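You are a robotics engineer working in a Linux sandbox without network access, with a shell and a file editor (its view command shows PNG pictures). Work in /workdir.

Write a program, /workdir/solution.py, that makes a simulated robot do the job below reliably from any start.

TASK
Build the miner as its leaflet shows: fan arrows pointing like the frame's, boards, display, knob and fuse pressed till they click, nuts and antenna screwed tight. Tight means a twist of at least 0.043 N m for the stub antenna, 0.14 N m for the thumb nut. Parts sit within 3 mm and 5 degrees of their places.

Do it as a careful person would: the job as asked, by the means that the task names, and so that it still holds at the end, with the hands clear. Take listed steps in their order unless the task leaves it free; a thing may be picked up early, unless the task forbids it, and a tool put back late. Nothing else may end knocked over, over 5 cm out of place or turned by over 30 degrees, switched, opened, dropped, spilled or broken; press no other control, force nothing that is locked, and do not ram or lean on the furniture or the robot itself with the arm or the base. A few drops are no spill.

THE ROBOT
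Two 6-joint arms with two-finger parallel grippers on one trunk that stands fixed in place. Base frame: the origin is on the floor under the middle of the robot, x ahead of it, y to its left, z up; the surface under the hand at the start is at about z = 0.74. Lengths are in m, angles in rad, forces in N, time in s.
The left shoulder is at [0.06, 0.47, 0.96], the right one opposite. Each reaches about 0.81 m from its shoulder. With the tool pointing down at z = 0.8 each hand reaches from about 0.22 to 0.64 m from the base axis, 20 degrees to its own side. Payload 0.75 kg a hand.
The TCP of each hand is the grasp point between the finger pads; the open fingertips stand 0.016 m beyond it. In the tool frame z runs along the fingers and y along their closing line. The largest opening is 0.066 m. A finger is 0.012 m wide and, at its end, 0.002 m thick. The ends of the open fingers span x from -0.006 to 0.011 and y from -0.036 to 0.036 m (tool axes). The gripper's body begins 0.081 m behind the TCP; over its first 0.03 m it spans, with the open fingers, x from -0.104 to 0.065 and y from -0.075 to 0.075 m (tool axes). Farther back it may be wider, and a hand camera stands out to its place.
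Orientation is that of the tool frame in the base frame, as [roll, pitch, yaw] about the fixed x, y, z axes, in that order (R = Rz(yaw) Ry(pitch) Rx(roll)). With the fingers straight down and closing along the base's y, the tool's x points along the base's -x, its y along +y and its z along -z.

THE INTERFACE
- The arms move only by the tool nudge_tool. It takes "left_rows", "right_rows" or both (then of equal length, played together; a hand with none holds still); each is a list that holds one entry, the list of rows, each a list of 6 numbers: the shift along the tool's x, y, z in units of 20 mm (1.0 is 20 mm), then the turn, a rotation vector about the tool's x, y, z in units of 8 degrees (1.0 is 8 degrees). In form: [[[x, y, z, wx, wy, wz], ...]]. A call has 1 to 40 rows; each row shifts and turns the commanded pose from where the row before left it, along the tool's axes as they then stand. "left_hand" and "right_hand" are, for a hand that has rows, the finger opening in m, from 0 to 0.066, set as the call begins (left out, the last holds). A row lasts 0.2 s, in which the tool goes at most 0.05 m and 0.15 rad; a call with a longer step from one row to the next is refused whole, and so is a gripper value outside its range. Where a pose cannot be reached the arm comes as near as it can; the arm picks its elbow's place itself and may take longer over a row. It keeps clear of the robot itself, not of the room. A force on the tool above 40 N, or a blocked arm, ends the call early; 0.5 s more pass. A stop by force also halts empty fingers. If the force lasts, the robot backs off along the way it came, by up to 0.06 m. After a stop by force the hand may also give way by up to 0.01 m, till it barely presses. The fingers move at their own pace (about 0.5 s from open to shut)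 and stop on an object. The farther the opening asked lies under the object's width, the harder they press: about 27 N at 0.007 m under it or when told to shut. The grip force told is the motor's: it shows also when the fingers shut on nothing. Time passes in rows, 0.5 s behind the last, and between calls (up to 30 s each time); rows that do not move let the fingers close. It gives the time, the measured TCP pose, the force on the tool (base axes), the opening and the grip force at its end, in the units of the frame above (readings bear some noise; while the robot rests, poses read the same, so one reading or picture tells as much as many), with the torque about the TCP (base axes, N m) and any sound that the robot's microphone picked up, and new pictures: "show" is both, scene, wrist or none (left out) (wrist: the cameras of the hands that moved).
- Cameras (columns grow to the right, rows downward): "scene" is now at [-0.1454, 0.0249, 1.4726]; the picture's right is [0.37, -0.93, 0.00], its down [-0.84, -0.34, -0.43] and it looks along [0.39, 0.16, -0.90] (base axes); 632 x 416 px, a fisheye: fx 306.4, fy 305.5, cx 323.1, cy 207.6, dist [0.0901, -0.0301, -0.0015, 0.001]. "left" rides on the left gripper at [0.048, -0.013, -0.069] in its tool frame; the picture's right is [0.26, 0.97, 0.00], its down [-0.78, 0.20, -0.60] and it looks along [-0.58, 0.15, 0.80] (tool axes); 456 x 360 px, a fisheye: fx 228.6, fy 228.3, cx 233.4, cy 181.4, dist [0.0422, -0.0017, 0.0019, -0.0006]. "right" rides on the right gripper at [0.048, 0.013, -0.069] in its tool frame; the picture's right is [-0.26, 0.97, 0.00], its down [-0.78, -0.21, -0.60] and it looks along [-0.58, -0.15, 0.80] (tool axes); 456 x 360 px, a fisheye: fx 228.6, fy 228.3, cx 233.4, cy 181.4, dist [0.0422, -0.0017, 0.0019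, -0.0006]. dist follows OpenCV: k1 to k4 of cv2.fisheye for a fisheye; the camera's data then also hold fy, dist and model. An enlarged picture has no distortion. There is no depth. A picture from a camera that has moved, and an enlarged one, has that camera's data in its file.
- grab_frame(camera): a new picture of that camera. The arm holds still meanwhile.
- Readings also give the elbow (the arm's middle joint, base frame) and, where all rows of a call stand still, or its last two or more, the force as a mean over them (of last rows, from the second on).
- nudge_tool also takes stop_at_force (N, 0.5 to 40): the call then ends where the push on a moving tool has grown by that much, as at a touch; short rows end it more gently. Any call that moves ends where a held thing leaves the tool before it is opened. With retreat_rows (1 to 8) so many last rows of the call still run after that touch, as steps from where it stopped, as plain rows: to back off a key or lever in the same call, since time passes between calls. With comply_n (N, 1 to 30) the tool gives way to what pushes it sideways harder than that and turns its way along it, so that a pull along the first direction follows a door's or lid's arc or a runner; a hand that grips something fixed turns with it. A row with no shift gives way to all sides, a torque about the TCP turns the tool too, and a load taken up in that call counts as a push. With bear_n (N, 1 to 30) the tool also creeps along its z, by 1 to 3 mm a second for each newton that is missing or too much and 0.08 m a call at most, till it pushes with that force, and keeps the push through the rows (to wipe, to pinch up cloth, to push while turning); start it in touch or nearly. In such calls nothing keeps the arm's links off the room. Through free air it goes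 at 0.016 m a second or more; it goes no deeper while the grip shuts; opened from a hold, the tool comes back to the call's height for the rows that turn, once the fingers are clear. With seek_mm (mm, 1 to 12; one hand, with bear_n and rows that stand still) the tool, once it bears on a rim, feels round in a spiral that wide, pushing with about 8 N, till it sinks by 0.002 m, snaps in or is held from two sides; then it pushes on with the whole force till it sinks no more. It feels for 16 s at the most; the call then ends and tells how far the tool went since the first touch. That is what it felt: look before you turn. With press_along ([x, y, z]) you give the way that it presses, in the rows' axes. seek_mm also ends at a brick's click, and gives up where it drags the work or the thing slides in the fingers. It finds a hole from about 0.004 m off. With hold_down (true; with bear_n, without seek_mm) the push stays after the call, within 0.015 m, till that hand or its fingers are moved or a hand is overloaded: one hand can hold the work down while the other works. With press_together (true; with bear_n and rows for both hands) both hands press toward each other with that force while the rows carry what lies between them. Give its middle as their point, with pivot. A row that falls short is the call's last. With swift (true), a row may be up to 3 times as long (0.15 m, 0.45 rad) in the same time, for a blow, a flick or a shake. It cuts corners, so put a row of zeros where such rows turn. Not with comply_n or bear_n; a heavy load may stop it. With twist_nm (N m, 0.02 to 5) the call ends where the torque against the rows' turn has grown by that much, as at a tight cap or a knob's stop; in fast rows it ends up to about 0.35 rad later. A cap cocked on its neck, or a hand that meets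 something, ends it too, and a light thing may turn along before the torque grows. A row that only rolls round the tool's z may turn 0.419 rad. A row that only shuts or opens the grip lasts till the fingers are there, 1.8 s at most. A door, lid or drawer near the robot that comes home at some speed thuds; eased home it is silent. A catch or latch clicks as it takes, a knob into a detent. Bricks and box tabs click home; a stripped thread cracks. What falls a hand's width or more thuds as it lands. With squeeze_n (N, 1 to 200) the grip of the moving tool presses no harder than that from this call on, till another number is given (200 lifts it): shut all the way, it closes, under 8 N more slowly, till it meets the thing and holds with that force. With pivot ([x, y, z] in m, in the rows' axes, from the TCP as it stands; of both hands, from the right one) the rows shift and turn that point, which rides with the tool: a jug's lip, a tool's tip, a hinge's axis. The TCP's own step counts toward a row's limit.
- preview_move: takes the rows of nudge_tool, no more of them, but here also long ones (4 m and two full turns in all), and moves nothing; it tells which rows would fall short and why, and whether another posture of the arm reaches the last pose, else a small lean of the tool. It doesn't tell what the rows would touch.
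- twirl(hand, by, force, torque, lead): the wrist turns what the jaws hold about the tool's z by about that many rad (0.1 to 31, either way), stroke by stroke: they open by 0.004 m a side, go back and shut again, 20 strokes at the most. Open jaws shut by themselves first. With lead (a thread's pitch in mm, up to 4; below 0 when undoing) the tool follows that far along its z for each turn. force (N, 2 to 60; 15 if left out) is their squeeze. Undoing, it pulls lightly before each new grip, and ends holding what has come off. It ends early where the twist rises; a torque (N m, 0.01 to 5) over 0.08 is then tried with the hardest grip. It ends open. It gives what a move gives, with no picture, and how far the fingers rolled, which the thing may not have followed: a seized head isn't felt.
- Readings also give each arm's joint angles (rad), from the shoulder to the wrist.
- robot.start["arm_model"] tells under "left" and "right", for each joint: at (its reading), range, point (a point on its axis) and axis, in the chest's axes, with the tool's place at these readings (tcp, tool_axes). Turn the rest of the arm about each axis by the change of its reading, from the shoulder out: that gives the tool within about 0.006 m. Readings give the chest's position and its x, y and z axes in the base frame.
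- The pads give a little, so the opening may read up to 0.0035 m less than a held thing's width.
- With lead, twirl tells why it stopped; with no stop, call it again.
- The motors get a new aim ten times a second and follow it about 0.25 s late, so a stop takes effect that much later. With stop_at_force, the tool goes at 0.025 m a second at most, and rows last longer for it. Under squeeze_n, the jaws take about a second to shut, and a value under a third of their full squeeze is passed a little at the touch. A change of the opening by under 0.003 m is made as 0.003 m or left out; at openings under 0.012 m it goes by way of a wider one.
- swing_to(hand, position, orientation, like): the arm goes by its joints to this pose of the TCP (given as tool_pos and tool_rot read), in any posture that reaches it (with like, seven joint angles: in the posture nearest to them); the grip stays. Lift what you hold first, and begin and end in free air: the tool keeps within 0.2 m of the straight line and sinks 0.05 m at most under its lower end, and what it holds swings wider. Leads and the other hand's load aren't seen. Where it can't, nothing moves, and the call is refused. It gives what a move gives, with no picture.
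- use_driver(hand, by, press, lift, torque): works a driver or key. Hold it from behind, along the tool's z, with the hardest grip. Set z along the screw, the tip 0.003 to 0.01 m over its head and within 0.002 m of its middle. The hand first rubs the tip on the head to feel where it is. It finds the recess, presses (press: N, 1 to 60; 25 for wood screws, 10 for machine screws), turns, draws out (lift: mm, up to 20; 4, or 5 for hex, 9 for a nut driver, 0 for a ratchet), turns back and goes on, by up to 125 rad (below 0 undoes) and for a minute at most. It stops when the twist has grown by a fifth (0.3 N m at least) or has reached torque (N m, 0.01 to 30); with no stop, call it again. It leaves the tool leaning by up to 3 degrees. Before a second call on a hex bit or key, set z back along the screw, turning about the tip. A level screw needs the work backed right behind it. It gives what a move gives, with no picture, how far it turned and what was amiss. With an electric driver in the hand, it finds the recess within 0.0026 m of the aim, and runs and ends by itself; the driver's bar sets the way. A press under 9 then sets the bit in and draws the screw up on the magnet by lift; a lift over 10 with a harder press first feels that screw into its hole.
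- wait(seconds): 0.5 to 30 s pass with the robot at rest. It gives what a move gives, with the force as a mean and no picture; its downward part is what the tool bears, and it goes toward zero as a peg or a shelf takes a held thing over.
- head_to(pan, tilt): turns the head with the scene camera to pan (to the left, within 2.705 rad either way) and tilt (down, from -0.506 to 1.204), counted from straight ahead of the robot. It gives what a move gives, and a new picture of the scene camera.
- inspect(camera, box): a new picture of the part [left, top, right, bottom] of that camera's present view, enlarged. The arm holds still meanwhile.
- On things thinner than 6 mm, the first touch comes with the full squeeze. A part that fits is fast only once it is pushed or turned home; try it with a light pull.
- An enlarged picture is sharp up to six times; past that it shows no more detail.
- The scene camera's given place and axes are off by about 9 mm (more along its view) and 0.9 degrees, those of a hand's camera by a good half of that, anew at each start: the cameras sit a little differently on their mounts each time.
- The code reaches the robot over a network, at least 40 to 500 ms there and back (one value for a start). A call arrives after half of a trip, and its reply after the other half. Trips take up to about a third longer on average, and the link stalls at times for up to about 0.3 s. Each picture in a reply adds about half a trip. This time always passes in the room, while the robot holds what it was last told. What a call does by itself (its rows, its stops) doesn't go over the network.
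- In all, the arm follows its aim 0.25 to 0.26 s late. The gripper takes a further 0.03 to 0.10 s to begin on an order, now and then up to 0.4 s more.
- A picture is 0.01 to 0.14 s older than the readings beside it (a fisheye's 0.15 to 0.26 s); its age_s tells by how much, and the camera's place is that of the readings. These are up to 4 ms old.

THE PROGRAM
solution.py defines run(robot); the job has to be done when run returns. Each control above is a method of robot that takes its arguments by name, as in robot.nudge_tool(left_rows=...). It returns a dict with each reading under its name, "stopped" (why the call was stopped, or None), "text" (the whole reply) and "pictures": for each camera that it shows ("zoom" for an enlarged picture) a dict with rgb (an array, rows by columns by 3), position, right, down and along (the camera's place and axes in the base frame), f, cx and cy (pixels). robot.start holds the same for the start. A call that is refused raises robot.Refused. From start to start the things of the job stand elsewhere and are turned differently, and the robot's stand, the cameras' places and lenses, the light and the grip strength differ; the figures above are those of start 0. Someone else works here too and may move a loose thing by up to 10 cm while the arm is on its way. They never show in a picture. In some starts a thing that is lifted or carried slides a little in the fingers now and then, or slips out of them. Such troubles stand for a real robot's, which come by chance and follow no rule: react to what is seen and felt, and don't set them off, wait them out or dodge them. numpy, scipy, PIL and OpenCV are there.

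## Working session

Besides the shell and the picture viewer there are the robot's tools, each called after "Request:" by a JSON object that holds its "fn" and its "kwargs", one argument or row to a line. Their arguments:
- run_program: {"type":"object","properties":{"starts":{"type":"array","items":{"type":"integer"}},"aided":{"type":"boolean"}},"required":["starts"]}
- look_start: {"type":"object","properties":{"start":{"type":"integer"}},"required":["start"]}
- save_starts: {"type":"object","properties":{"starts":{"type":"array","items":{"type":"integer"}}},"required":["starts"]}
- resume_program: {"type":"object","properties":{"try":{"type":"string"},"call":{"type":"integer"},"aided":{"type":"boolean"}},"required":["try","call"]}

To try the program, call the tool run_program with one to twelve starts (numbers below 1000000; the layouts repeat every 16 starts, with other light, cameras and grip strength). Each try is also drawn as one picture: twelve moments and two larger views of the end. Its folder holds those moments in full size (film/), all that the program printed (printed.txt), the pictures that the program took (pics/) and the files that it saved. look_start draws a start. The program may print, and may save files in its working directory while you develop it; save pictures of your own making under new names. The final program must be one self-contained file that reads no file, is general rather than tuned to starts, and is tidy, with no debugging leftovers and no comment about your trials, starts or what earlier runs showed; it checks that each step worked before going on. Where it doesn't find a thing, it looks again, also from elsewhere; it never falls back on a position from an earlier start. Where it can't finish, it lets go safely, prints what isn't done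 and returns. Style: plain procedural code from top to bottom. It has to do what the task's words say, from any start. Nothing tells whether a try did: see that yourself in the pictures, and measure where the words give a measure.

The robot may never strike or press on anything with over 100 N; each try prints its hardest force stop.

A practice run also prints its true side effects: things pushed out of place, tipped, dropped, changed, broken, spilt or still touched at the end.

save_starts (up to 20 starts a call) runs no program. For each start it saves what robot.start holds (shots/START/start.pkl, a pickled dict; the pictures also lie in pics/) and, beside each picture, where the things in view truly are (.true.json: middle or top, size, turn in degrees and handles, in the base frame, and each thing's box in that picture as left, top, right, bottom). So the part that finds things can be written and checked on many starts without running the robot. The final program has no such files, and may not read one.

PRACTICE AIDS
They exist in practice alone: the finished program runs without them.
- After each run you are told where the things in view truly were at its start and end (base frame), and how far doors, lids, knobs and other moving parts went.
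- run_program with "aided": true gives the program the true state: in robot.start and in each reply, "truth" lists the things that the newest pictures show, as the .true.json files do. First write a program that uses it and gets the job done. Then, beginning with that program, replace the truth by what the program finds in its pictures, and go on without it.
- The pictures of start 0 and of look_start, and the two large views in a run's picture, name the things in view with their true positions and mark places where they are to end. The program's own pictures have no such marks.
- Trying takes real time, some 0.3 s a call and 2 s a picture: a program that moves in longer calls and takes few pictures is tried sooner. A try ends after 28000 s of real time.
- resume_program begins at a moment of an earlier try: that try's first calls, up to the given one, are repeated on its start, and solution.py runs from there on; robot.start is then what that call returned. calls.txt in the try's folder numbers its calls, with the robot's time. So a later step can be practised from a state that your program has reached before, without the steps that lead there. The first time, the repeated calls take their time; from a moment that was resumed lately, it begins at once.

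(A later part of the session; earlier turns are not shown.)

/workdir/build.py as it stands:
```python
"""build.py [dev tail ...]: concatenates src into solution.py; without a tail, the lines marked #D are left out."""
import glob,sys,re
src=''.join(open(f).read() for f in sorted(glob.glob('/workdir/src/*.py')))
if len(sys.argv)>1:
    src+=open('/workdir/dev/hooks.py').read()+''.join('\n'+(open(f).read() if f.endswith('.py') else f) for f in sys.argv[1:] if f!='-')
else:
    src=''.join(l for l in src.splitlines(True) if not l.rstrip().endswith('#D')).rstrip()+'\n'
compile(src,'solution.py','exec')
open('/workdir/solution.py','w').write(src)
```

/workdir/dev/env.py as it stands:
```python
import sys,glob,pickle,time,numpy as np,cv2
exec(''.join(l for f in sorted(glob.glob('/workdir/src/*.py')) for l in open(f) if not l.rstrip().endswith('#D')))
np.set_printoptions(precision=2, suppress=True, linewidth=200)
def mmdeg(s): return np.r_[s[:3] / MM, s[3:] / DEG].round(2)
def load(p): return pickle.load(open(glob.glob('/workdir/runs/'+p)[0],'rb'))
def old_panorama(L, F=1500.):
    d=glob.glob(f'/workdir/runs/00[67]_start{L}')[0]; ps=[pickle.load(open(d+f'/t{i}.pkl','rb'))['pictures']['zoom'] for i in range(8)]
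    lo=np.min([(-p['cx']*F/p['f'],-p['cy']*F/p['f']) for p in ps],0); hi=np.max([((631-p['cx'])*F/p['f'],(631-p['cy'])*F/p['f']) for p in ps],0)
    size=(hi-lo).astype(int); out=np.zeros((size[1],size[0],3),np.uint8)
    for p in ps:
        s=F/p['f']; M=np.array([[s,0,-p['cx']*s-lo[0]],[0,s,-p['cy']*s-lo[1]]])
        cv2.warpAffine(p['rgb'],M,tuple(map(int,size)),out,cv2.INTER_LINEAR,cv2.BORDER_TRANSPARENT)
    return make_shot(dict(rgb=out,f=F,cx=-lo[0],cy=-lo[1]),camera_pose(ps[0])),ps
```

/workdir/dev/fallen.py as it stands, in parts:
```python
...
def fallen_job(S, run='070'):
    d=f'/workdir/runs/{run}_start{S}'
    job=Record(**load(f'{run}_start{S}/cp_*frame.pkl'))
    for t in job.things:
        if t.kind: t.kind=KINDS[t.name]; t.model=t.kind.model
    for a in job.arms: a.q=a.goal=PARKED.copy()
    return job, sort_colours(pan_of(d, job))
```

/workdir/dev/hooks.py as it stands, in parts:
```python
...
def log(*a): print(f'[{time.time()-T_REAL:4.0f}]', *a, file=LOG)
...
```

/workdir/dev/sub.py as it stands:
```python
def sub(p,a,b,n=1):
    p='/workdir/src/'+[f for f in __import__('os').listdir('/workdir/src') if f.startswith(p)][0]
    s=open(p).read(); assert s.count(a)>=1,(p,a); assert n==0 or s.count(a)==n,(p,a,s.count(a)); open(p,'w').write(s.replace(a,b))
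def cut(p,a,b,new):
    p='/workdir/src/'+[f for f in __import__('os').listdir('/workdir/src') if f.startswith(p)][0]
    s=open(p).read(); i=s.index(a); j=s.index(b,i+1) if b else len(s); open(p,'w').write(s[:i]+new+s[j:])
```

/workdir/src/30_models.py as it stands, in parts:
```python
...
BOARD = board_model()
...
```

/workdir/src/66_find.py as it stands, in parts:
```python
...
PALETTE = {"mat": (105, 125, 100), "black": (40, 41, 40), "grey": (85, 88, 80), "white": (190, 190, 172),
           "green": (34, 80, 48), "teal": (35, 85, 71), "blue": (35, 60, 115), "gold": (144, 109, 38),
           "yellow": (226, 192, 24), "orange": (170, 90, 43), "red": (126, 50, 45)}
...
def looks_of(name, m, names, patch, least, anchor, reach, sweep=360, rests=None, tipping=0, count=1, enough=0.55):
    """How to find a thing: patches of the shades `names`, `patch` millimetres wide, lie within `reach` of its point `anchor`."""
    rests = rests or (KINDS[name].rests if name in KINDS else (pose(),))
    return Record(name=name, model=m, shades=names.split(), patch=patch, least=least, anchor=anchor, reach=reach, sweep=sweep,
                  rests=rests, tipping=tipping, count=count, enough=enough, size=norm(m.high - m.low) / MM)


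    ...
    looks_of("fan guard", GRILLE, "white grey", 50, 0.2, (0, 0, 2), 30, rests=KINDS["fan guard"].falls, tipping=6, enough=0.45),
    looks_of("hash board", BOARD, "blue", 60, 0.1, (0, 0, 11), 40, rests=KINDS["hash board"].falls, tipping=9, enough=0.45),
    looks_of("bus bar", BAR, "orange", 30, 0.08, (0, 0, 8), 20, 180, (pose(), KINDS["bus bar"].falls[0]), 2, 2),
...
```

```bash
cd /workdir && cat src/30_models.py src/60_sight.py src/62_locate.py; cat dev/hooks.py; cat dev/fallen.py; cat /tmp/t1.py
```

```text
# ---------------------------------------------------------------- the things' shapes and colours

MAT, WHITE, CREAM, SILVER, STEEL = (105, 125, 100), (235, 228, 215), (235, 220, 185), (215, 205, 195), (170, 162, 152)
GREY, BLACK, FINGER, DARK = (85, 80, 78), (48, 45, 46), (22, 20, 18), (14, 12, 12)
GOLD, YELLOW, ORANGE, COPPER, RED = (215, 160, 50), (225, 175, 15), (195, 95, 35), (205, 105, 45), (160, 40, 35)
GREEN, TEAL, GLASS, BLUE, NAVY = (45, 115, 60), (45, 150, 130), (110, 175, 155), (25, 65, 150), (28, 38, 58)
SEA, BRASS, PLATE = (10, 45, 85), (175, 145, 65), (140, 128, 122)
BOTH = (1, -1)


def finger_solids(opening):
    solids = []
    for s in BOTH:
        def ring(z, x0, x1, wide=None):
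            inner = opening / 2 - 0.16 + (16 - z) * 0.106
            outer = opening / 2 + (wide or 0.94 + (16 - z) * 0.437)
            return [(x0, s * inner, z), (x1, s * inner, z), (x1, s * outer, z), (x0, s * outer, z)]

        solids += [solid(FINGER, [ring(14.8, -1.1, 9.0), ring(-4.15, -8.2, 12.9)]),
                   solid(FINGER, [ring(-4.15, -8.2, 2.6), ring(-36, -20.2, -12.4), ring(-58, -28.4, -20.6, 26.7)]),
                   solid(FINGER, [ring(-4.15, 2.6, 12.9), ring(-37.9, 9.4, 19.9)]),
                   solid(FINGER, [ring(-37.9, 9.4, 19.9), ring(-48.6, 16.2, 28.2, 26.7), ring(-64, 22.2, 28.2, 26.7)]),
                   box(FINGER, -18.7, 20.4, s * (opening / 2 + 7.9), s * (opening / 2 + 26.7), -79.7, -58.4),
                   box(FINGER, -18.7, 26.2, s * (opening / 2 + 7.9), s * (opening / 2 + 26.7), -65.2, -58.4)]
    return solids


@lru_cache(None)
def hand_model(side, opening):
    return model(finger_solids(opening) + [
        box(FINGER, -22, 22, -75, 75, -112, -81), box(FINGER, -32, 32, -32, 32, -225, -112),
        box(FINGER, -108, -22, -28, 28, -165, -100), box(FINGER, 50, 66, -side * 26, side * 2, -112, -72)])


def frame_model():
    solids = [box(SILVER, -85, 85, -45, 45, 3.2, 6.2), prism(GREEN, rounded(46, 34, 2), 6.2, 7.55)]
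    for y in (-22, 0, 22):
        solids += socket(CREAM, -14, y, 7.55, 15, (22.1, 3.8), (19.45, 1.1), 0.75)
        solids.append(box(BLACK, 14, 30, y - 4, y + 4, 7.55, 15))
    for a in BOTH:
        solids.append(box(BLACK, a * 53.1, a * 85, -30.5, 30.5, 6.2, 14))
        solids += arrow(YELLOW, a * 69, 0, 14, 16.3, 1.65, 8.25, 4.2)
        for y in (-22, 0, 22):
            solids.append(box(BLACK, a * 52.1, a * 56, y - 4, y + 4, 6.2, 53.9, 1.1))
            solids += [box(BLACK, a * 47.6, a * 53.1, y + b * 1.15, y + b * 4.35, 6.2, 53.9, 1.1) for b in BOTH]
        for b in BOTH:
            for x0, x1, y0, y1 in ((82.25, 85, 27.1, 45), (78.1, 83.3, 33, 45), (77, 79.15, 27.1, 45), (60.4, 78.1, 30.5, 45),
                                   (55, 61.5, 30.5, 37.6), (53.1, 56.1, 27.1, 37.6), (53.1, 61.5, 41.4, 45)):
                solids.append(box(BLACK, a * x0, a * x1, b * y0, b * y1, 6.2, 84, 0.85))
            solids += arrow(YELLOW, a * 69, 57.9, b * 45, 22.4, 2.3, 11.3, 5.8, "xzy")
        solids.append(lathe(SILVER, a * 70, a * 38, [(84, 2.5), (90.8, 2.5), (92.45, 1.55)]))
    return model(solids)


FRAME = frame_model()


def fan_model():
    solids = [prism(WHITE, [(u, v + 30) for u, v in rounded(30, 30, 3)], -10, 10, "yzx")] + arrow(GREY, 0, 0, 60, 16, 1.6, 8, 4)
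    for s in BOTH:
        solids.append(lathe(GREY, 0, 30, [(s * 10 - 0.03, 28), (s * 10 + 0.03, 28)], "yzx", 36))
        solids.append(spot(WHITE if s > 0 else TEAL, 0, 30, s * 10.05, 13.8, "yzx"))
        solids += [spot(GREY, a * 25, 30 + b * 25, s * 10, 1.8, "yzx") for a in BOTH for b in BOTH]
    return model(solids)


FAN = fan_model()
GUARD = model([box(SILVER, -32.5, 32.5, -1.25, 1.25, 0, 69)])
GRILLE = model(GUARD.solids + [spot((MAT, SILVER)[n % 2], 0, 31.3, s * (1.25 + 0.02 * n), radius, "xzy")
                               for s in BOTH for n, radius in enumerate((27.7, 23, 20, 16.3, 13, 9.5))])
PANEL = model([box(GLASS, -60, 60, -1.5, 1.5, 0, 76.9, clear=True), box(TEAL, -52, 52, -1.6, 1.6, 70, 77)])


def board_model():
    solids = [box(NAVY, -51.5, 51.5, -0.85, 0.85, 7, 63.4), box(NAVY, -33, 5, -0.85, 0.85, 0, 7),
              box(SILVER, -44.25, 44.25, -10.9, -0.85, 10, 47.6)]
    for a in BOTH:
        solids += [box(GOLD, a * 25, a * 35, -3.5, 3.5, 56.6, 64.3), lathe(GOLD, a * 30, 0, [(64.3, 1.9), (70.1, 1.9), (72, 0.75)])]
        solids += [box(DARK, a * x - 4, a * x + 4, 0.85, 1.8, z - 4, z + 4) for x in (11, 33) for z in (17.1, 37.4)]
    return model(solids)


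BOARD = board_model()
BAR = model([prism(COPPER, rounded(30, 6, 1.5), 0, 8)] + [spot(DARK, x, 0, 8, 2.4) for x in (-22, 0, 22)])
BOARD_HOLES = ((-28, 16), (6, 16), (-28, -16), (28, -16))


def fuse_socket(colour, x, y, z0, z1):
    return socket(colour, x, y, z0, z1, (11.6, 4.6), (8.1, 1.1), 0.6)


def display_socket(colour, post_colour, x, y, z0, z1, posts):
    return (socket(colour, x, y, z0, z1, (8.2, 3), (6.5, 1.25), 0.85)
            + [lathe(post_colour, x + u, y + v, [(z0, 2), (z1, 2)]) for u, v in posts])


def deck_model():
    solids = [prism(SILVER, rounded(85, 45, 3), 0, 2), box(BLACK, -33.8, 33.8, 26.2, 33.8, 20, 27.9, 0.75),
              lathe(GOLD, -64, 24, [(2, 4.9), (5, 4.9)]), lathe(GOLD, -64, 24, [(5, 2.9), (9.3, 2.9), (10.3, 1.9)])]
    for a in BOTH:
        solids += [spot(DARK, a * 70, a * 38, 2, 2.8), box(BLACK, a * 25, a * 32, 26.2, 33.8, 2, 20)]
    for x, y in BOARD_HOLES:
        solids += [lathe(GOLD, x - 6, y - 16, [(2, 3), (8, 3)]), lathe(GOLD, x - 6, y - 16, [(8, 1.4), (11.3, 1.4), (12.5, 0.4)])]
    return model(solids + fuse_socket(BLACK, 59, -22, 2, 12))


DECK = deck_model()
NUT = model([lathe(GOLD, 0, 0, [(0, 5), (4, 5)]), lathe(GOLD, 0, 0, [(4, 9.9), (13, 9.9)], n=24), spot(DARK, 0, 0, 13, 2.75)])
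CONTROL = model([prism(RED, rounded(32, 20, 2), 0, 1.6), box(STEEL, 14, 26, -4, 8, 1.6, 7),
                 lathe(STEEL, 20, 2, [(7, 2.9), (15.7, 2.9), (17.1, 1.85)])]
                + [spot(GREY, x, y, 1.6, 1.7) for x, y in BOARD_HOLES]
                + display_socket(BLACK, WHITE, -10, 6, 1.6, 8.6, ((-14, -13), (14, -13))))
DISPLAY = model([box(GOLD, -6.1, 6.1, 5.4, 6.6, 0, 6), box(SEA, -18, 18, -10, 10, 6, 7.2),
                 box(BLUE, -17, 17, -9, 9, 7.2, 12), box(DARK, -15, 15, -7.7, 3.1, 11.97, 12.03)])
KNOB = model([lathe(BLACK, 0, 0, [(0, 7.9), (13.3, 7.9)], n=24), lathe(SILVER, 0, 0, [(13.3, 6.5), (13.6, 6.5)], n=24)])
ANTENNA = model([lathe(BRASS, 0, 0, [(0, 6.4), (8, 6.4)], n=16),
                 lathe(BLACK, 0, 0, [(8, 6.3), (26, 6.3), (53.7, 4.3), (56, 2.9)], n=16)])
FUSE = model([box(YELLOW, -9.55, 9.55, -2.5, 2.5, 6.4, 18.7)] + [box(SILVER, a * 2.15, a * 7.5, -0.4, 0.4, 0, 6.4) for a in BOTH])


def rack_model(length, width, height, slots):
    """A plate with two slotted posts for each (place, half length, half thickness) of `slots`."""
    solids = [box(PLATE, -length, length, -width, width, 0, 4)]
    for y, reach, half in slots:
        for a in BOTH:
            solids.append(box(ORANGE, a * reach, a * (reach + 3.1), y - half - 3, y + half + 3, 4, height))
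            solids += [box(ORANGE, a * (reach - 4.2), a * reach, y + b * half, y + b * (half + 3), 4, height) for b in BOTH]
    return model(solids)


PANEL_RACK = rack_model(68, 58, 24, [(-42, 33.4, 1.6), (-14, 33.4, 1.6), (14, 60.9, 1.8), (42, 60.9, 1.8)])
BOARD_RACK = rack_model(59.4, 52, 28, [(y, 52.3, 1.2) for y in (-36, 0, 36)])
HOLDER = model([box(ORANGE, -30, 30, -50, 50, 0, 3)] + fuse_socket(ORANGE, 0, 30, 3, 12)
               + display_socket(ORANGE, ORANGE, 0, -34, 3, 11.3, ((-12, 13), (12, 13))))


def cradle_model(length, width):
    walls = [box(ORANGE, a * (length - 6), a * length, -width, width, 0, 12) for a in BOTH]
    return model(walls + [box(ORANGE, 6 - length, length - 6, -width, width, 0, 2)])


DECK_CRADLE, CONTROL_CRADLE = cradle_model(60, 28), cradle_model(22, 11)

# ---------------------------------------------------------------- taking pictures

def make_eye(name, picture, arm=None, reply=None):
    """A camera. `mount` is where it is said to sit, on its hand or in the room, and `error` what that is off by."""
    mount = camera_pose(picture) if arm is None else inv(read_pose(reply, name)) @ camera_pose(picture)
    lens = {key: picture[key] for key in ("f", "fy", "cx", "cy", "dist")}
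    return Record(name=name, arm=arm, mount=mount, error=np.zeros(6), size=np.array(picture["rgb"].shape[1::-1]), **lens)


def eye_pose(eye, q=None, mount=None):
    T = moved(eye.mount if mount is None else mount, eye.error)
    return T if eye.arm is None else true_tool(eye.arm, eye.arm.q if q is None else q) @ T


def wide_pixels(eye, T, points):
    c = apply(inv(T), points)
    off = norm(c[..., :2]) + 1e-9
    angle = np.arctan2(off, c[..., 2])
    bent = angle * (1 + sum(k * angle ** (2 * n + 2) for n, k in enumerate(eye.dist)))
    return (eye.cx, eye.cy) + c[..., :2] * (bent / off)[..., None] * (eye.f, eye.fy)


def shoot(job, eye, points, margin=10):
    """An enlarged picture of these points with `margin` millimetres round them, or None if they are out of view."""
    T = eye_pose(eye)
    uv = wide_pixels(eye, T, np.atleast_2d(points))
    half = np.ptp(uv, axis=0).max() / 2 + margin * MM * eye.f / norm(points - T[:3, 3]).mean()
    half = np.clip(half, eye.size[0] / 12, 0.4 * eye.size[1])
    centre = (uv.min(0) + uv.max(0)) / 2
    if (centre < 0).any() or (centre > eye.size).any():
        return None
    centre = np.clip(centre, half, eye.size - half)
    area = np.round(np.r_[centre - half, centre + half]).astype(int).tolist()
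    picture = call(job, "inspect", camera=eye.name, box=area)["pictures"]["zoom"]
    q = None if eye.arm is None else eye.arm.q.copy()
    mount = eye.mount if eye.arm is None else inv(tool_at(eye.arm.side, q)) @ camera_pose(picture)
    shot = make_shot(picture, eye_pose(eye, q, mount))
    shot.eye, shot.q, shot.mount = eye, q, mount
    return shot


def panorama(job):
    """The head's view of the whole table, put together from enlarged pictures."""
    cell = np.array([(x, y, 0) for x in (-0.15, 0.15) for y in (-0.17, 0.17)])
    tiles = [shoot(job, job.head, cell + (x, y, TABLE), 20) for y in (0.5, 0.17, -0.17, -0.5) for x in (0.68, 0.37)]
    f = np.median([tile.f for tile in tiles])
    low = np.min([-tile.centre * f / tile.f for tile in tiles], axis=0)
    size = (np.max([(tile.size - 1 - tile.centre) * f / tile.f for tile in tiles], axis=0) - low).astype(int)
    rgb = np.zeros((size[1], size[0], 3), np.uint8)
    for tile in tiles:
        warp = np.c_[np.eye(2) * f / tile.f, -tile.centre * f / tile.f - low]
        cv2.warpAffine(tile.rgb, warp, size.tolist(), rgb, cv2.INTER_LINEAR, cv2.BORDER_TRANSPARENT)
    return make_shot(dict(rgb=rgb, f=f, cx=-low[0], cy=-low[1]), tiles[0].T)


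def hands(job):
    """Both hands as (model, pose) pairs."""
    return [(hand_model(arm.side, round(arm.opening)), tool(arm)) for arm in job.arms]


# ---------------------------------------------------------------- calibration

ARM_DOUBT = np.r_[[6 * MM] * 3, [0.5 * DEG] * 3, [2.2 * DEG] * 6]
EYE_DOUBT = np.r_[[7 * MM] * 3, [0.7 * DEG] * 3]


def record_sighting(job, shot, found, mark):
    """Keeps a fit of landmark number `mark`, or of the hand's own fingers if that is None."""
    jitter = lever(found.T[:3, 3] - shot.T[:3, 3])
    cov = (np.linalg.inv(found.info + np.linalg.inv(spread(30, 20))) + spread(0.12, 0.12)
           + jitter @ spread(0.1, 0.02) @ jitter.T)
    job.sightings.append(Record(eye=shot.eye, q=shot.q, mount=shot.mount, seen=inv(shot.T) @ found.T, mark=mark,
                                weight=np.linalg.cholesky(np.linalg.inv(cov)).T))


def set_calibration(job, x):
    job.calibration = x
    for k, arm in enumerate(job.arms):
        pivot = pose(shoulder(arm.side))
        arm.base, arm.offsets = moved(pivot, x[12 * k:12 * k + 6]) @ inv(pivot), x[12 * k + 6:12 * k + 12]
    for k, eye in enumerate(job.eyes):
        eye.error = x[24 + 6 * k:30 + 6 * k]


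def landmark(job, mark):
    x, y, yaw = job.calibration[42 + 3 * mark:45 + 3 * mark]
    return pose((x, y, TABLE), rz(yaw))


def add_landmark(job, T):
    job.calibration = np.r_[job.calibration, T[:2, 3], heading(T)]
    return (len(job.calibration) - 45) // 3


def misfits(job, x):
    set_calibration(job, x)
    seen = np.array([eye_pose(s.eye, s.q, s.mount) @ s.seen for s in job.sightings])
    known = np.array([true_tool(s.eye.arm, s.q) if s.mark is None else landmark(job, s.mark) for s in job.sightings])
    return (np.array([s.weight for s in job.sightings]) @ gap(known, seen)[..., None])[..., 0]


def calibrate(job):
    """Finds the errors of arms and cameras that bring all sightings into agreement."""
    x = job.calibration
    firm = np.r_[1 / ARM_DOUBT, 1 / ARM_DOUBT, np.tile(1 / EYE_DOUBT, 3), np.full(len(x) - 42, 0.01)] ** 2
    for softness in (1e6, 400, 30, 12):
        r = misfits(job, x)
        J = np.array([(misfits(job, x + 1e-6 * d) - r).ravel() / 1e-6 for d in np.eye(len(x))])
        w = np.repeat(1 / (1 + (r ** 2).sum(1) / softness), 6)
        x = x - np.linalg.solve((J * w) @ J.T + np.diag(firm), (J * w) @ r.ravel() + firm * x)
    return norm(misfits(job, x))


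# ---------------------------------------------------------------- measuring from several sides

def sought(m, T, cov, slack):
    return Record(model=m, prior=T, T=T, cov=cov, slack=slack, score=0.0)


def camera_doubt(arm, shot, point):
    """How far a camera may disagree with the arm about things near a point."""
    if shot.eye is not arm.eye:
        return spread(1.5, 0.4)
    A = lever(point - shot.T[:3, 3])
    return A @ spread(0.3, 0.15) @ A.T


def evidence(item, shot, cov, others, veils):
    """What one shot says about the step from an item's expected pose: (weight matrix, weighted step, the fit)."""
    found = fit(item.model, item.T, cov, shot, item.slack, others, veils)
    ray = found.T[:3, 3] - shot.T[:3, 3]
    coarseness = MM / norm(item.model.high - item.model.low)
    depth = np.r_[0.2 * coarseness * ray, 0, 0, 0]
    soften = np.linalg.inv(np.eye(6) + found.info @ (spread(0.12, 0.6 * coarseness / DEG) + np.outer(depth, depth)))
    belief = np.clip((found.score - 0.2) / 0.3, 0.01, 1) ** 2 * min(found.count * coarseness / 1.5, 1)
    return belief * soften @ found.info, belief * soften @ (found.info + np.linalg.inv(cov)) @ gap(item.T, found.T), found


def locate(job, arm, shots, items, around=()):
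    """Corrects the poses of the items, as this arm reckons places, by what the shots show.

    Each camera may be a little off, but by the same for all that it shows; a shot that contradicts the rest fades out."""
    n, point, terms = len(items), items[0].T[:3, 3], []
    doubts = [camera_doubt(arm, shot, point) for shot in shots]
    firm = block_diag(*[np.linalg.inv(cov) for cov in [item.cov for item in items] + doubts])
    for k, shot in enumerate(shots):
        for j, item in enumerate(items):
            H, A = np.zeros((6, len(firm))), lever(item.T[:3, 3] - point)
            H[:, 6 * j:6 * j + 6], H[:, 6 * (n + k):6 * (n + k) + 6] = np.eye(6), A
            others = [(o.model, o.T) for o in items if o is not item] + list(around)
            cov = item.cov + A @ doubts[k] @ A.T
            info, pull, found = evidence(item, shot, cov, others, hands(job))
            surprise = gap(item.prior, found.T) @ np.linalg.solve(np.eye(6) + info @ cov, info) @ gap(item.prior, found.T)
            terms.append(Record(H=H, info=info, pull=pull, step=gap(item.T, found.T), weight=1 / (1 + surprise / 6),
                                found=found, item=item))
    back = np.concatenate([gap(item.T, item.prior) for item in items] + [np.zeros(6 * len(shots))])
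    for softness in (100, 30, 15, 12, 12, 12):
        x = np.linalg.solve(firm + sum(t.weight * t.H.T @ t.info @ t.H for t in terms),
                            firm @ back + sum(t.weight * t.H.T @ t.pull for t in terms))
        for t in terms:
            t.weight = 1 / (1 + (t.H @ x - t.step) @ t.info @ (t.H @ x - t.step) / softness)
    for j, item in enumerate(items):
        item.step = x[6 * j:6 * j + 6]
        item.T = moved(item.T, item.step)
        item.score = max([t.found.score for t in terms if t.item is item and t.found.count >= 40 and t.weight > 0.3] + [0.0])
    log_locate(job, shots, items, terms, around)  #D



# ======== development aids (not part of the final program)
import pickle, time, os, sys
np.set_printoptions(precision=2, suppress=True, linewidth=220)
LOG = open('log.txt', 'w', buffering=1); T_REAL = time.time(); NPIC = [0]
def log(*a): print(f'[{time.time()-T_REAL:4.0f}]', *a, file=LOG)
def mmdeg(s): return np.r_[s[:3] / MM, s[3:] / DEG].round(2)
def called(job, control, arguments, reply):
    job.calls = getattr(job, 'calls', 0) + 1; job.reply = reply
    extra = [l for l in reply['text'].split('\n') if l and not l.startswith(("stops so far", "clock", 'left_', 'right_', 'chest', 'head', 'left joints', 'right joints'))]
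    if 'left the' in (reply['stopped'] or ''): log('  HAND at', [(a.name, tool(a)[:3, 3].round(3), round(a.opening, 1), a.held and a.held.name, a.held and a.held.T[:3, 3].round(3)) for a in job.arms if a.name in reply['stopped']])
    if (reply['stopped'] or extra) and control not in ('inspect', 'head_to'): log('  call', job.calls, control, reply['stopped'], ' | '.join(e for e in extra if e[-25:] not in (reply['stopped'] or ''))[:300])
def checkpoint(job, name):
    d = {k: v for k, v in vars(job).items() if k not in ('robot', 'reply')}
    pickle.dump(d, open(f'cp_{name}.pkl', 'wb')); log('checkpoint', name, 'call', job.calls)
def restore(robot, path):
    job = Record(**pickle.load(open(path, 'rb'))); job.robot = robot; take_readings(job, robot.start); return job
def gam(im, g=0.65): return (255 * (im / 255.) ** g).astype(np.uint8)
def overlay(shot, items, k=2, others=()):
    im = cv2.resize(gam(shot.rgb), None, fx=k, fy=k, interpolation=cv2.INTER_CUBIC)
    for n, (m, T) in enumerate(items):
        e = edge_samples(m, T, shot, [x for j, x in enumerate(items) if j != n] + list(others), 700)
        for u, v in (e.uv + 0.5) * k - 0.5: cv2.circle(im, (int(round(u * 16)), int(round(v * 16))), 9, [(255, 0, 255), (0, 255, 255), (255, 0, 0), (0, 80, 255)][n % 4], -1, cv2.LINE_AA, 4)
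    return im
def show(name, shot, items=(), others=()):
    if shot is None: return
    NPIC[0] += 1; cv2.imwrite(f'o{NPIC[0]:03d}_{name}.jpg', overlay(shot, items, 1.5, others)[..., ::-1])
def keep(name, shot, **kw):
    if shot is None: return
    NPIC[0] += 1
    pickle.dump(dict(picture=dict(rgb=shot.rgb, f=shot.f, cx=shot.centre[0], cy=shot.centre[1]), T=shot.T, eye=shot.eye.name, **kw), open(f's{NPIC[0]:03d}_{name}.pkl', 'wb'))
TRACE=[]
def trace(job, arm, *a):
    TRACE.append((arm.name, arm.q.copy(), arm.aim.copy(), *a))
def dump_trace(): pickle.dump(TRACE, open('trace.pkl','wb'))
def true_things(job, layout=0):
    tr=pickle.load(open('/workdir/dev/truth.pkl','rb'))[layout]
    out=[(t['name'],pose((*t['centre'][:2],t['foot_top_z'][0]),rz(t['yaw']*DEG))) for t in tr]
    A=landmark(job,0)@inv(out[0][1])
    return [(n,A@T) for n,T in out]
def log_locate(job, shots, items, terms, around):
    for j, it in enumerate(items):
        log('    locate', j, mmdeg(it.step), ' '.join(f'{s.eye.name[0]}:{t.found.score:.2f}/{t.found.count}/w{t.weight:.1f}' for s, t in zip(shots, terms[j::len(items)])))
    ims=[]
    for k, s in enumerate(shots):
        ims.append(overlay(s, [(t.item.model, t.found.T) for t in terms[k*len(items):(k+1)*len(items)]], 632 / s.size[0], list(around) + hands(job)))
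    NPIC[0] += 1; cv2.imwrite(f'o{NPIC[0]:03d}_c{job.calls}.jpg', np.hstack(ims)[..., ::-1])
    pickle.dump(dict(shots=[dict(picture=dict(rgb=s.rgb, f=s.f, cx=s.centre[0], cy=s.centre[1]), T=s.T, eye=s.eye.name) for s in shots],
        items=[(NAME_OF.get(len(i.model.corners)), i.T, i.step) for i in items], around=[(NAME_OF.get(len(m.corners)), T) for m, T in around], hands=[(a.side, a.opening, tool(a)) for a in job.arms]), open(f's{NPIC[0]:03d}.pkl', 'wb'))
NAME_OF={len(k.model.corners):k.name for k in KINDS.values()}
def stage(job, name, work=None):
    job.work = work; checkpoint(job, f'{job.calls:04d}_{name}')
def restore(robot, path):
    job = Record(**pickle.load(open(glob.glob('/workdir/runs/'+path)[0], 'rb'))); job.robot = robot; take_readings(job, robot.start)
    for t in job.things:
        if t.kind: t.kind = KINDS[t.name]; t.model = t.kind.model
    return job
import glob
def guarded(f):
    def run(robot):
        try: f(robot)
        except Exception:
            import traceback; t = traceback.format_exc().split('\n'); log('ERROR', ' < '.join(l.strip().split(', ',1)[1] for l in t[::-1] if l.startswith('  File')), '::', t[-2]); print(t[-2])
    return run
def log_survey(job, shot):
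    log('  survey lacking', [n for n in LOOKS if lacking(job, n)], 'scenery', len(job.scenery), 'strange', len(job.strange), 'blind', len(job.blind))
    NPIC[0] += 1; im = overlay(shot, known_things(job), 1)
    for m, T in job.scenery:
        for a, b in zip(pixels(shot, apply(T, m.starts)), pixels(shot, apply(T, m.ends))): cv2.line(im, tuple(map(int, a)), tuple(map(int, b)), (255, 255, 0), 2)
    for p in pixels(shot, job.blind): cv2.circle(im, tuple(map(int, p)), 3, (255, 255, 255), -1)
    cv2.imwrite(f'o{NPIC[0]:03d}_survey.jpg', (im[130:880, 200:2200] if shot.size[0] > 1000 else im)[..., ::-1])
    cv2.imwrite(f'p{NPIC[0]:03d}.jpg', shot.rgb[..., ::-1], [cv2.IMWRITE_JPEG_QUALITY, 97]); pickle.dump(dict(f=shot.f, cx=shot.centre[0], cy=shot.centre[1], T=shot.T), open(f'p{NPIC[0]:03d}.pkl', 'wb'))
"""offline jobs with fallen parts (run 070)"""
exec(open('/workdir/dev/off.py').read())
import json
def pan_of(d, job):
    fs=sorted(glob.glob(d+'/pics/*_zoom.png'), key=lambda f:int(os.path.basename(f).split('_')[0]))[-8:]
    ps=[dict(json.load(open(f[:-3]+'json')), rgb=cv2.imread(f)[...,::-1].copy()) for f in fs]
    it=iter(ps)
    global shoot; old=shoot
    shoot=lambda job,eye,pts,m: (lambda p: make_shot(p, eye_pose(eye, None, camera_pose(p))))(next(it))
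    s=panorama(job); shoot=old; return s
def fallen_job(S, run='070'):
    d=f'/workdir/runs/{run}_start{S}'
    job=Record(**load(f'{run}_start{S}/cp_*frame.pkl'))
    for t in job.things:
        if t.kind: t.kind=KINDS[t.name]; t.model=t.kind.model
    for a in job.arms: a.q=a.goal=PARKED.copy()
    return job, sort_colours(pan_of(d, job))
exec(open('/workdir/dev/fallen.py').read())
for S in map(int,sys.argv[1:]):
    job,s=fallen_job(S); LINES.clear()
    txt=open(f'/workdir/runs/070_start{S}/log.txt').read()
    names=[l.split('DROPPED ')[1].split(' [')[0] for l in txt.split('\n') if 'DROPPED' in l]
    prev={}
    for n in names:
        c=loose(job,n)
        if n in('hash board','fan guard','side panel'): c=sorted(c,key=lambda t:t.T[0,3])
        forget(job,c[0]); job.lost.append(n)
    t=time.time()
    for g in [[r]+racked(job,r) for r in racks(job)]+[miner(job)]: check_group(job,s,g)
    check_known(job,s); add_missing(job,s); map_the_rest(job,s); NPIC[0]=S-1; log_survey(job,s)
    print(S,round(time.time()-t)); print('\n'.join(l[:140] for l in LINES if any(n in l for n in ('fan','hash','bus','displ','antenna','survey')) and 'niche' not in l))
    pickle.dump(vars(job),open(f'/tmp/off/fall{S}.pkl','wb'))
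```

```bash
cd /workdir && cat dev/all.sh dev/det.py dev/off.py dev/ev.sh; time dev/all.sh det.py 16 31 2>&1 | tail -40
```

```text
#!/bin/bash
# all.sh script first last: runs on two cores
export OMP_NUM_THREADS=1 OPENBLAS_NUM_THREADS=1
seq $2 $3 | xargs -P2 -n4 python3 /workdir/dev/$1 2>&1 | sort -n
exec(open('/workdir/dev/off.py').read())
TR=pickle.load(open('/workdir/dev/truth.pkl','rb'))
NAMES={'miner frame':'frame','case fan':'fan','copper bus bar':'bus bar','top deck':'deck','thumb nut':'thumb nut','control board':'control board','display module':'display'}
for L in map(int,sys.argv[1:]):
    t=time.time(); LINES.clear(); job,s=offline(L); bad=[]; t=time.time()-t
    for tt in TR[L%16]:
        n=NAMES.get(tt['name']); c=[x.T for x in loose(job,n)]
        if c:
            T=min(c,key=lambda T:norm(T[:2,3]-tt['centre'][:2])); d=norm(T[:2,3]-tt['centre'][:2])/MM; y=wrap(heading(T)-tt['yaw']*DEG)/DEG
            if d>40 or (abs(y)>10 and n not in('thumb nut','bus bar')): bad.append((n,round(d),round(y)))
    open(f'/tmp/det{L}.txt','w').write('\n'.join(LINES)+'\n'); line=LINES[-1]
    pickle.dump(vars(job),open(f'/tmp/off/job{L}.pkl','wb')); before=[(x,x.T) for x in job.things]; t2=time.time(); check_known(job,s)
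    print(L,round(t),round(time.time()-t2),line[16:],'bad',bad,'changed',[x.name for x,T in before if x.T is not T or not any(x is y for y in job.things)])
"""offline job from a saved panorama"""
import sys,os
os.makedirs('/tmp/off',exist_ok=True); os.chdir('/tmp/off')
exec(open('/workdir/dev/env.py').read().replace("if not l.rstrip().endswith('#D')",""))
exec(open('/workdir/dev/hooks.py').read())
LINES=[]
def log(*a): LINES.append(' '.join(map(str,a)))
def offline(S):
    job=Record(**load(f'06[23]_start{S}/cp_*pan.pkl')); d=load(f'06[23]_start{S}/s001_pan.pkl'); s=sort_colours(make_shot(d['picture'],d['T']))
    add_missing(job,s); map_the_rest(job,s); NPIC[0]=S-1; log_survey(job,s); return job,s
#!/bin/bash
# ev.sh RUN: one line of events per start
for d in /workdir/runs/$1*; do echo "== $(basename $d) L$(( ${d##*start} % 16 )) $(tail -1 $d/log.txt | cut -c1-6) fitted $(grep -c FITTED $d/log.txt) pokes $(grep -c poked $d/log.txt)"
grep -E "TROUBLE|ERROR|DRAW|REFUSED|gone|stopped|thud|crack|STUCK|HAND" $d/log.txt | sed -E 's/ +/ /g; s/; the commanded pose.*//; s/line [0-9]+, in //g' | cut -c1-${2:-190}; done
                                        ~~~~~~~^^^
                                        ~~~~~~~^^^
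                                        ~~~~~~~^^^
                                        ~~~~~~~^^^
    t=time.time(); LINES.clear(); job,s=offline(L); bad=[]; t=time.time()-t
    t=time.time(); LINES.clear(); job,s=offline(L); bad=[]; t=time.time()-t
    t=time.time(); LINES.clear(); job,s=offline(L); bad=[]; t=time.time()-t
    t=time.time(); LINES.clear(); job,s=offline(L); bad=[]; t=time.time()-t
  File "/workdir/dev/det.py", line 5, in <module>
  File "/workdir/dev/det.py", line 5, in <module>
  File "/workdir/dev/det.py", line 5, in <module>
  File "/workdir/dev/det.py", line 5, in <module>
  File "<string>", line 10, in offline
  File "<string>", line 10, in offline
  File "<string>", line 10, in offline
  File "<string>", line 10, in offline
  File "<string>", line 1570, in add_missing
  File "<string>", line 1570, in add_missing
  File "<string>", line 1570, in add_missing
  File "<string>", line 1570, in add_missing
AttributeError: 'types.SimpleNamespace' object has no attribute 'lost'
AttributeError: 'types.SimpleNamespace' object has no attribute 'lost'
AttributeError: 'types.SimpleNamespace' object has no attribute 'lost'
AttributeError: 'types.SimpleNamespace' object has no attribute 'lost'
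Traceback (most recent call last):
Traceback (most recent call last):
Traceback (most recent call last):
Traceback (most recent call last):
real	0m3.990s
user	0m6.782s
sys	0m0.496s
```

```bash
cd /workdir && sed -i "s/d=load(f'06\[23\]_start{S}\/s001_pan.pkl'); s=sort/job.lost=[]; d=load(f'06[23]_start{S}\/s001_pan.pkl'); s=sort/" dev/off.py && time dev/all.sh det.py 16 31 2>&1 | tail -40
```

```text
16 17 1  ['deck cradle'] scenery 4 strange 0 blind 109 bad [] changed []
17 19 1  ['control cradle'] scenery 4 strange 0 blind 68 bad [] changed []
18 20 1  [] scenery 3 strange 0 blind 73 bad [] changed []
19 18 1  ['thumb nut'] scenery 5 strange 0 blind 102 bad [] changed []
20 20 1  [] scenery 4 strange 0 blind 89 bad [] changed []
21 19 1  [] scenery 3 strange 0 blind 75 bad [] changed []
22 17 1  ['deck cradle'] scenery 3 strange 0 blind 66 bad [] changed []
23 17 1  ['deck cradle'] scenery 3 strange 0 blind 66 bad [] changed []
24 14 1  [] scenery 3 strange 0 blind 71 bad [] changed []
25 21 1  ['bus bar'] scenery 3 strange 0 blind 91 bad [('bus bar', 159, 162)] changed []
26 18 1  ['display'] scenery 5 strange 1 blind 69 bad [] changed []
27 18 1  [] scenery 4 strange 0 blind 63 bad [] changed []
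28 13 1  [] scenery 3 strange 0 blind 80 bad [] changed []
29 14 1  [] scenery 3 strange 0 blind 88 bad [] changed []
30 17 1  [] scenery 3 strange 0 blind 70 bad [('deck', 44, -1)] changed []
31 16 1  ['deck cradle'] scenery 4 strange 0 blind 94 bad [] changed []
real	2m32.610s
user	4m50.726s
sys	0m2.492s
```

```bash
cd /workdir && cat > /tmp/t2.py <<'E'
exec(open('/workdir/dev/fallen.py').read())
ims=[]
for S in (81,82,83,87):
    job,s=fallen_job(S)
    print(S,[l[:150] for l in open(f'/workdir/runs/070_start{S}/log.txt') if 'DROPPED hash' in l or 'DROPPED disp' in l])
    cv2.imwrite(f'/tmp/off/pan{S}.png',s.rgb[...,::-1]); 
    cv2.imwrite(f'/tmp/off/sh{S}.png',np.array(list(PALETTE.values()),np.uint8)[s.shades][...,::-1])
    ims.append(np.hstack([s.rgb[130:880,200:2200],np.array(list(PALETTE.values()),np.uint8)[s.shades][130:880,200:2200]]))
cv2.imwrite('/workdir/dev/m.jpg',cv2.resize(np.vstack(ims[:2]),None,fx=.5,fy=.5,interpolation=cv2.INTER_AREA)[...,::-1])
E
python3 /tmp/t2.py
```

```text
81 ['[ 247] DROPPED hash board [0.52 0.47 0.89]\n', '[ 292] DROPPED hash board [0.32 0.48 0.88]\n', '[ 350] DROPPED display [ 0.27 -0.3   0.83]\n']
82 ['[ 279] DROPPED hash board [0.57 0.46 0.94]\n', '[ 328] DROPPED hash board [0.57 0.32 0.89]\n', '[ 376] DROPPED display [ 0.59 -0.31  0.85]\n']
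83 ['[ 245] DROPPED hash board [0.31 0.48 0.88]\n', '[ 295] DROPPED hash board [0.31 0.16 0.88]\n']
87 ['[ 277] DROPPED hash board [0.59 0.47 0.9 ]\n', '[ 329] DROPPED hash board [0.28 0.34 0.89]\n', '[ 378] DROPPED display [ 0.47 -0.1   0.85]\n']
```

View /workdir/dev/m.jpg

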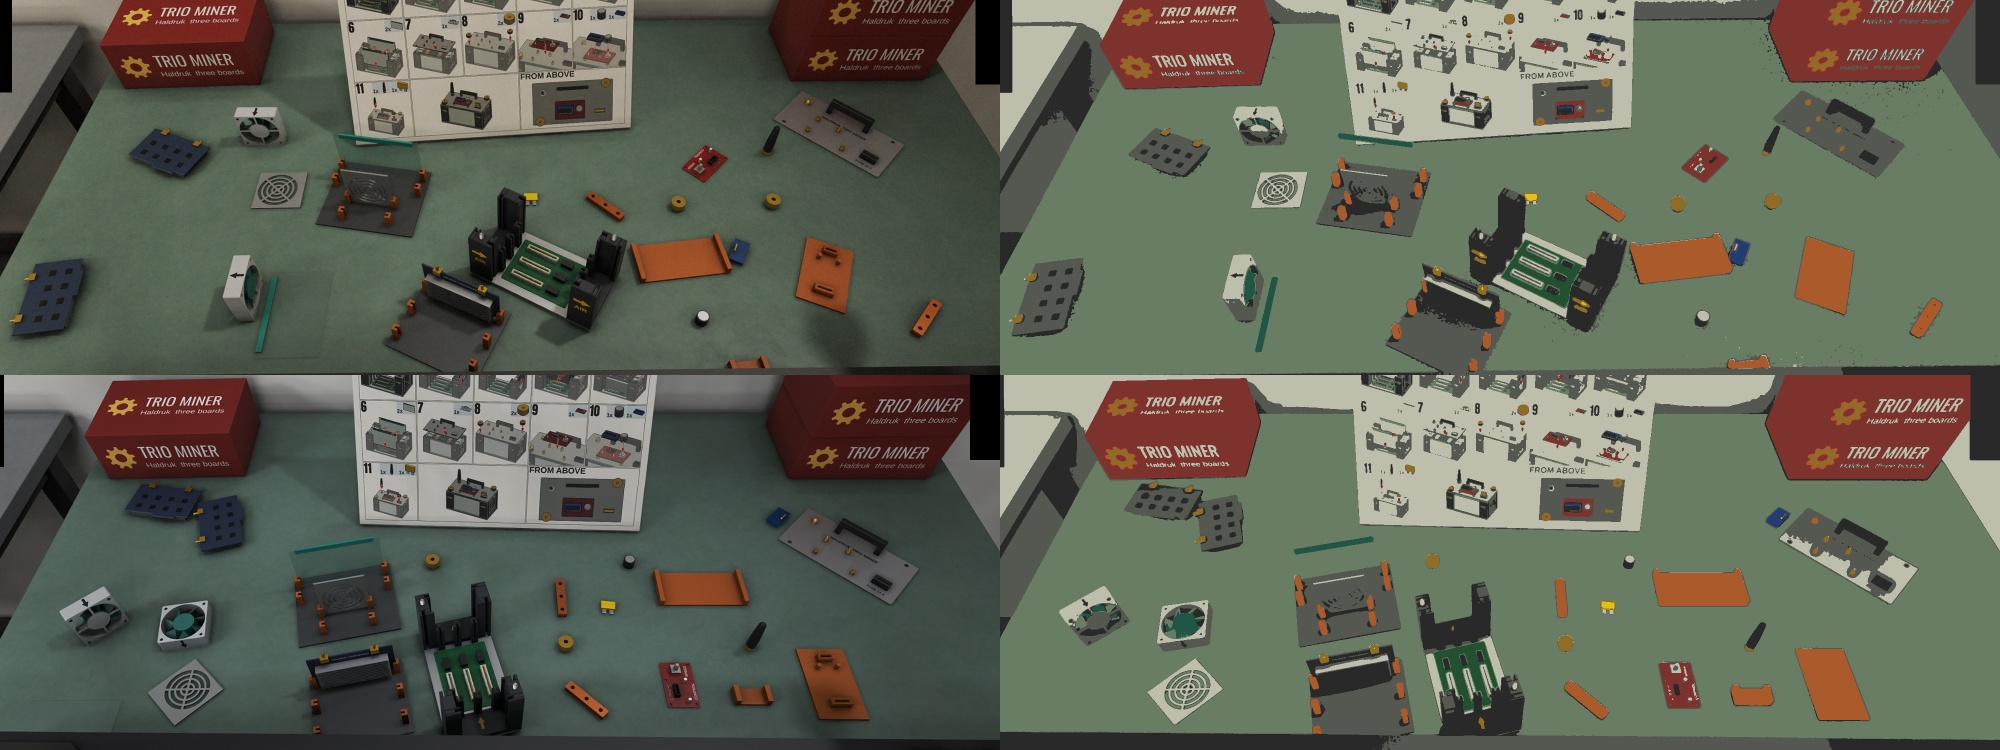

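```bash
cd /workdir && python3 - <<'E'
exec(open('dev/sub.py').read())
sub('30','(25, 65, 150), (28, 38, 58)','(25, 65, 150), (42, 48, 60)')
sub('66','looks_of("hash board", BOARD, "blue", 60, 0.1,','looks_of("hash board", BOARD, "grey black blue", 60, 0.3,')
E
cd /workdir; (python3 /tmp/t1.py 81 83 > /tmp/a.txt &  python3 /tmp/t1.py 82 87 > /tmp/b.txt; wait); cat /tmp/a.txt /tmp/b.txt | grep -E "^8|hash|survey|Err|line"
```

```text
81 22
   seen hash board [525.79 497.97 751.97] 66 90 [0.8  0.67 0.94 1.   0.96]
   seen hash board [318.03 529.44 751.95] -172 90 [0.77 0.61 0.96 1.   0.88]
  survey lacking ['control cradle'] scenery 4 strange 0 blind 73
83 30
   seen hash board [316.42 518.82 751.01] 124 90 [0.8  0.68 0.94 1.   0.97]
   seen hash board [328.89 202.12 754.45] -130 72 [0.48 0.4  0.59 0.97 0.95]
   seen hash board [ 517.7  -547.78  769.23] 54 104 [0.32 0.17 0.62 1.   0.32]
  survey lacking ['deck'] scenery 4 strange 1 blind 76
82 27
   seen hash board [575.12 363.7  750.99] -163 90 [0.77 0.61 0.96 1.   0.83]
   seen hash board [577.93 499.88 751.01] 81 90 [0.76 0.64 0.89 1.   0.64]
  survey lacking [] scenery 3 strange 0 blind 59
87 23
   seen hash board [609.93 487.22 750.99] 112 90 [0.75 0.62 0.91 1.   0.96]
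   seen hash board [223.62 333.19 751.24] 13 89 [0.67 0.62 0.94 0.51 0.84]
  survey lacking [] scenery 4 strange 1 blind 62
```

```bash
cd /workdir && python3 build.py "run = guarded(run)"
```

```text
(no output)
```

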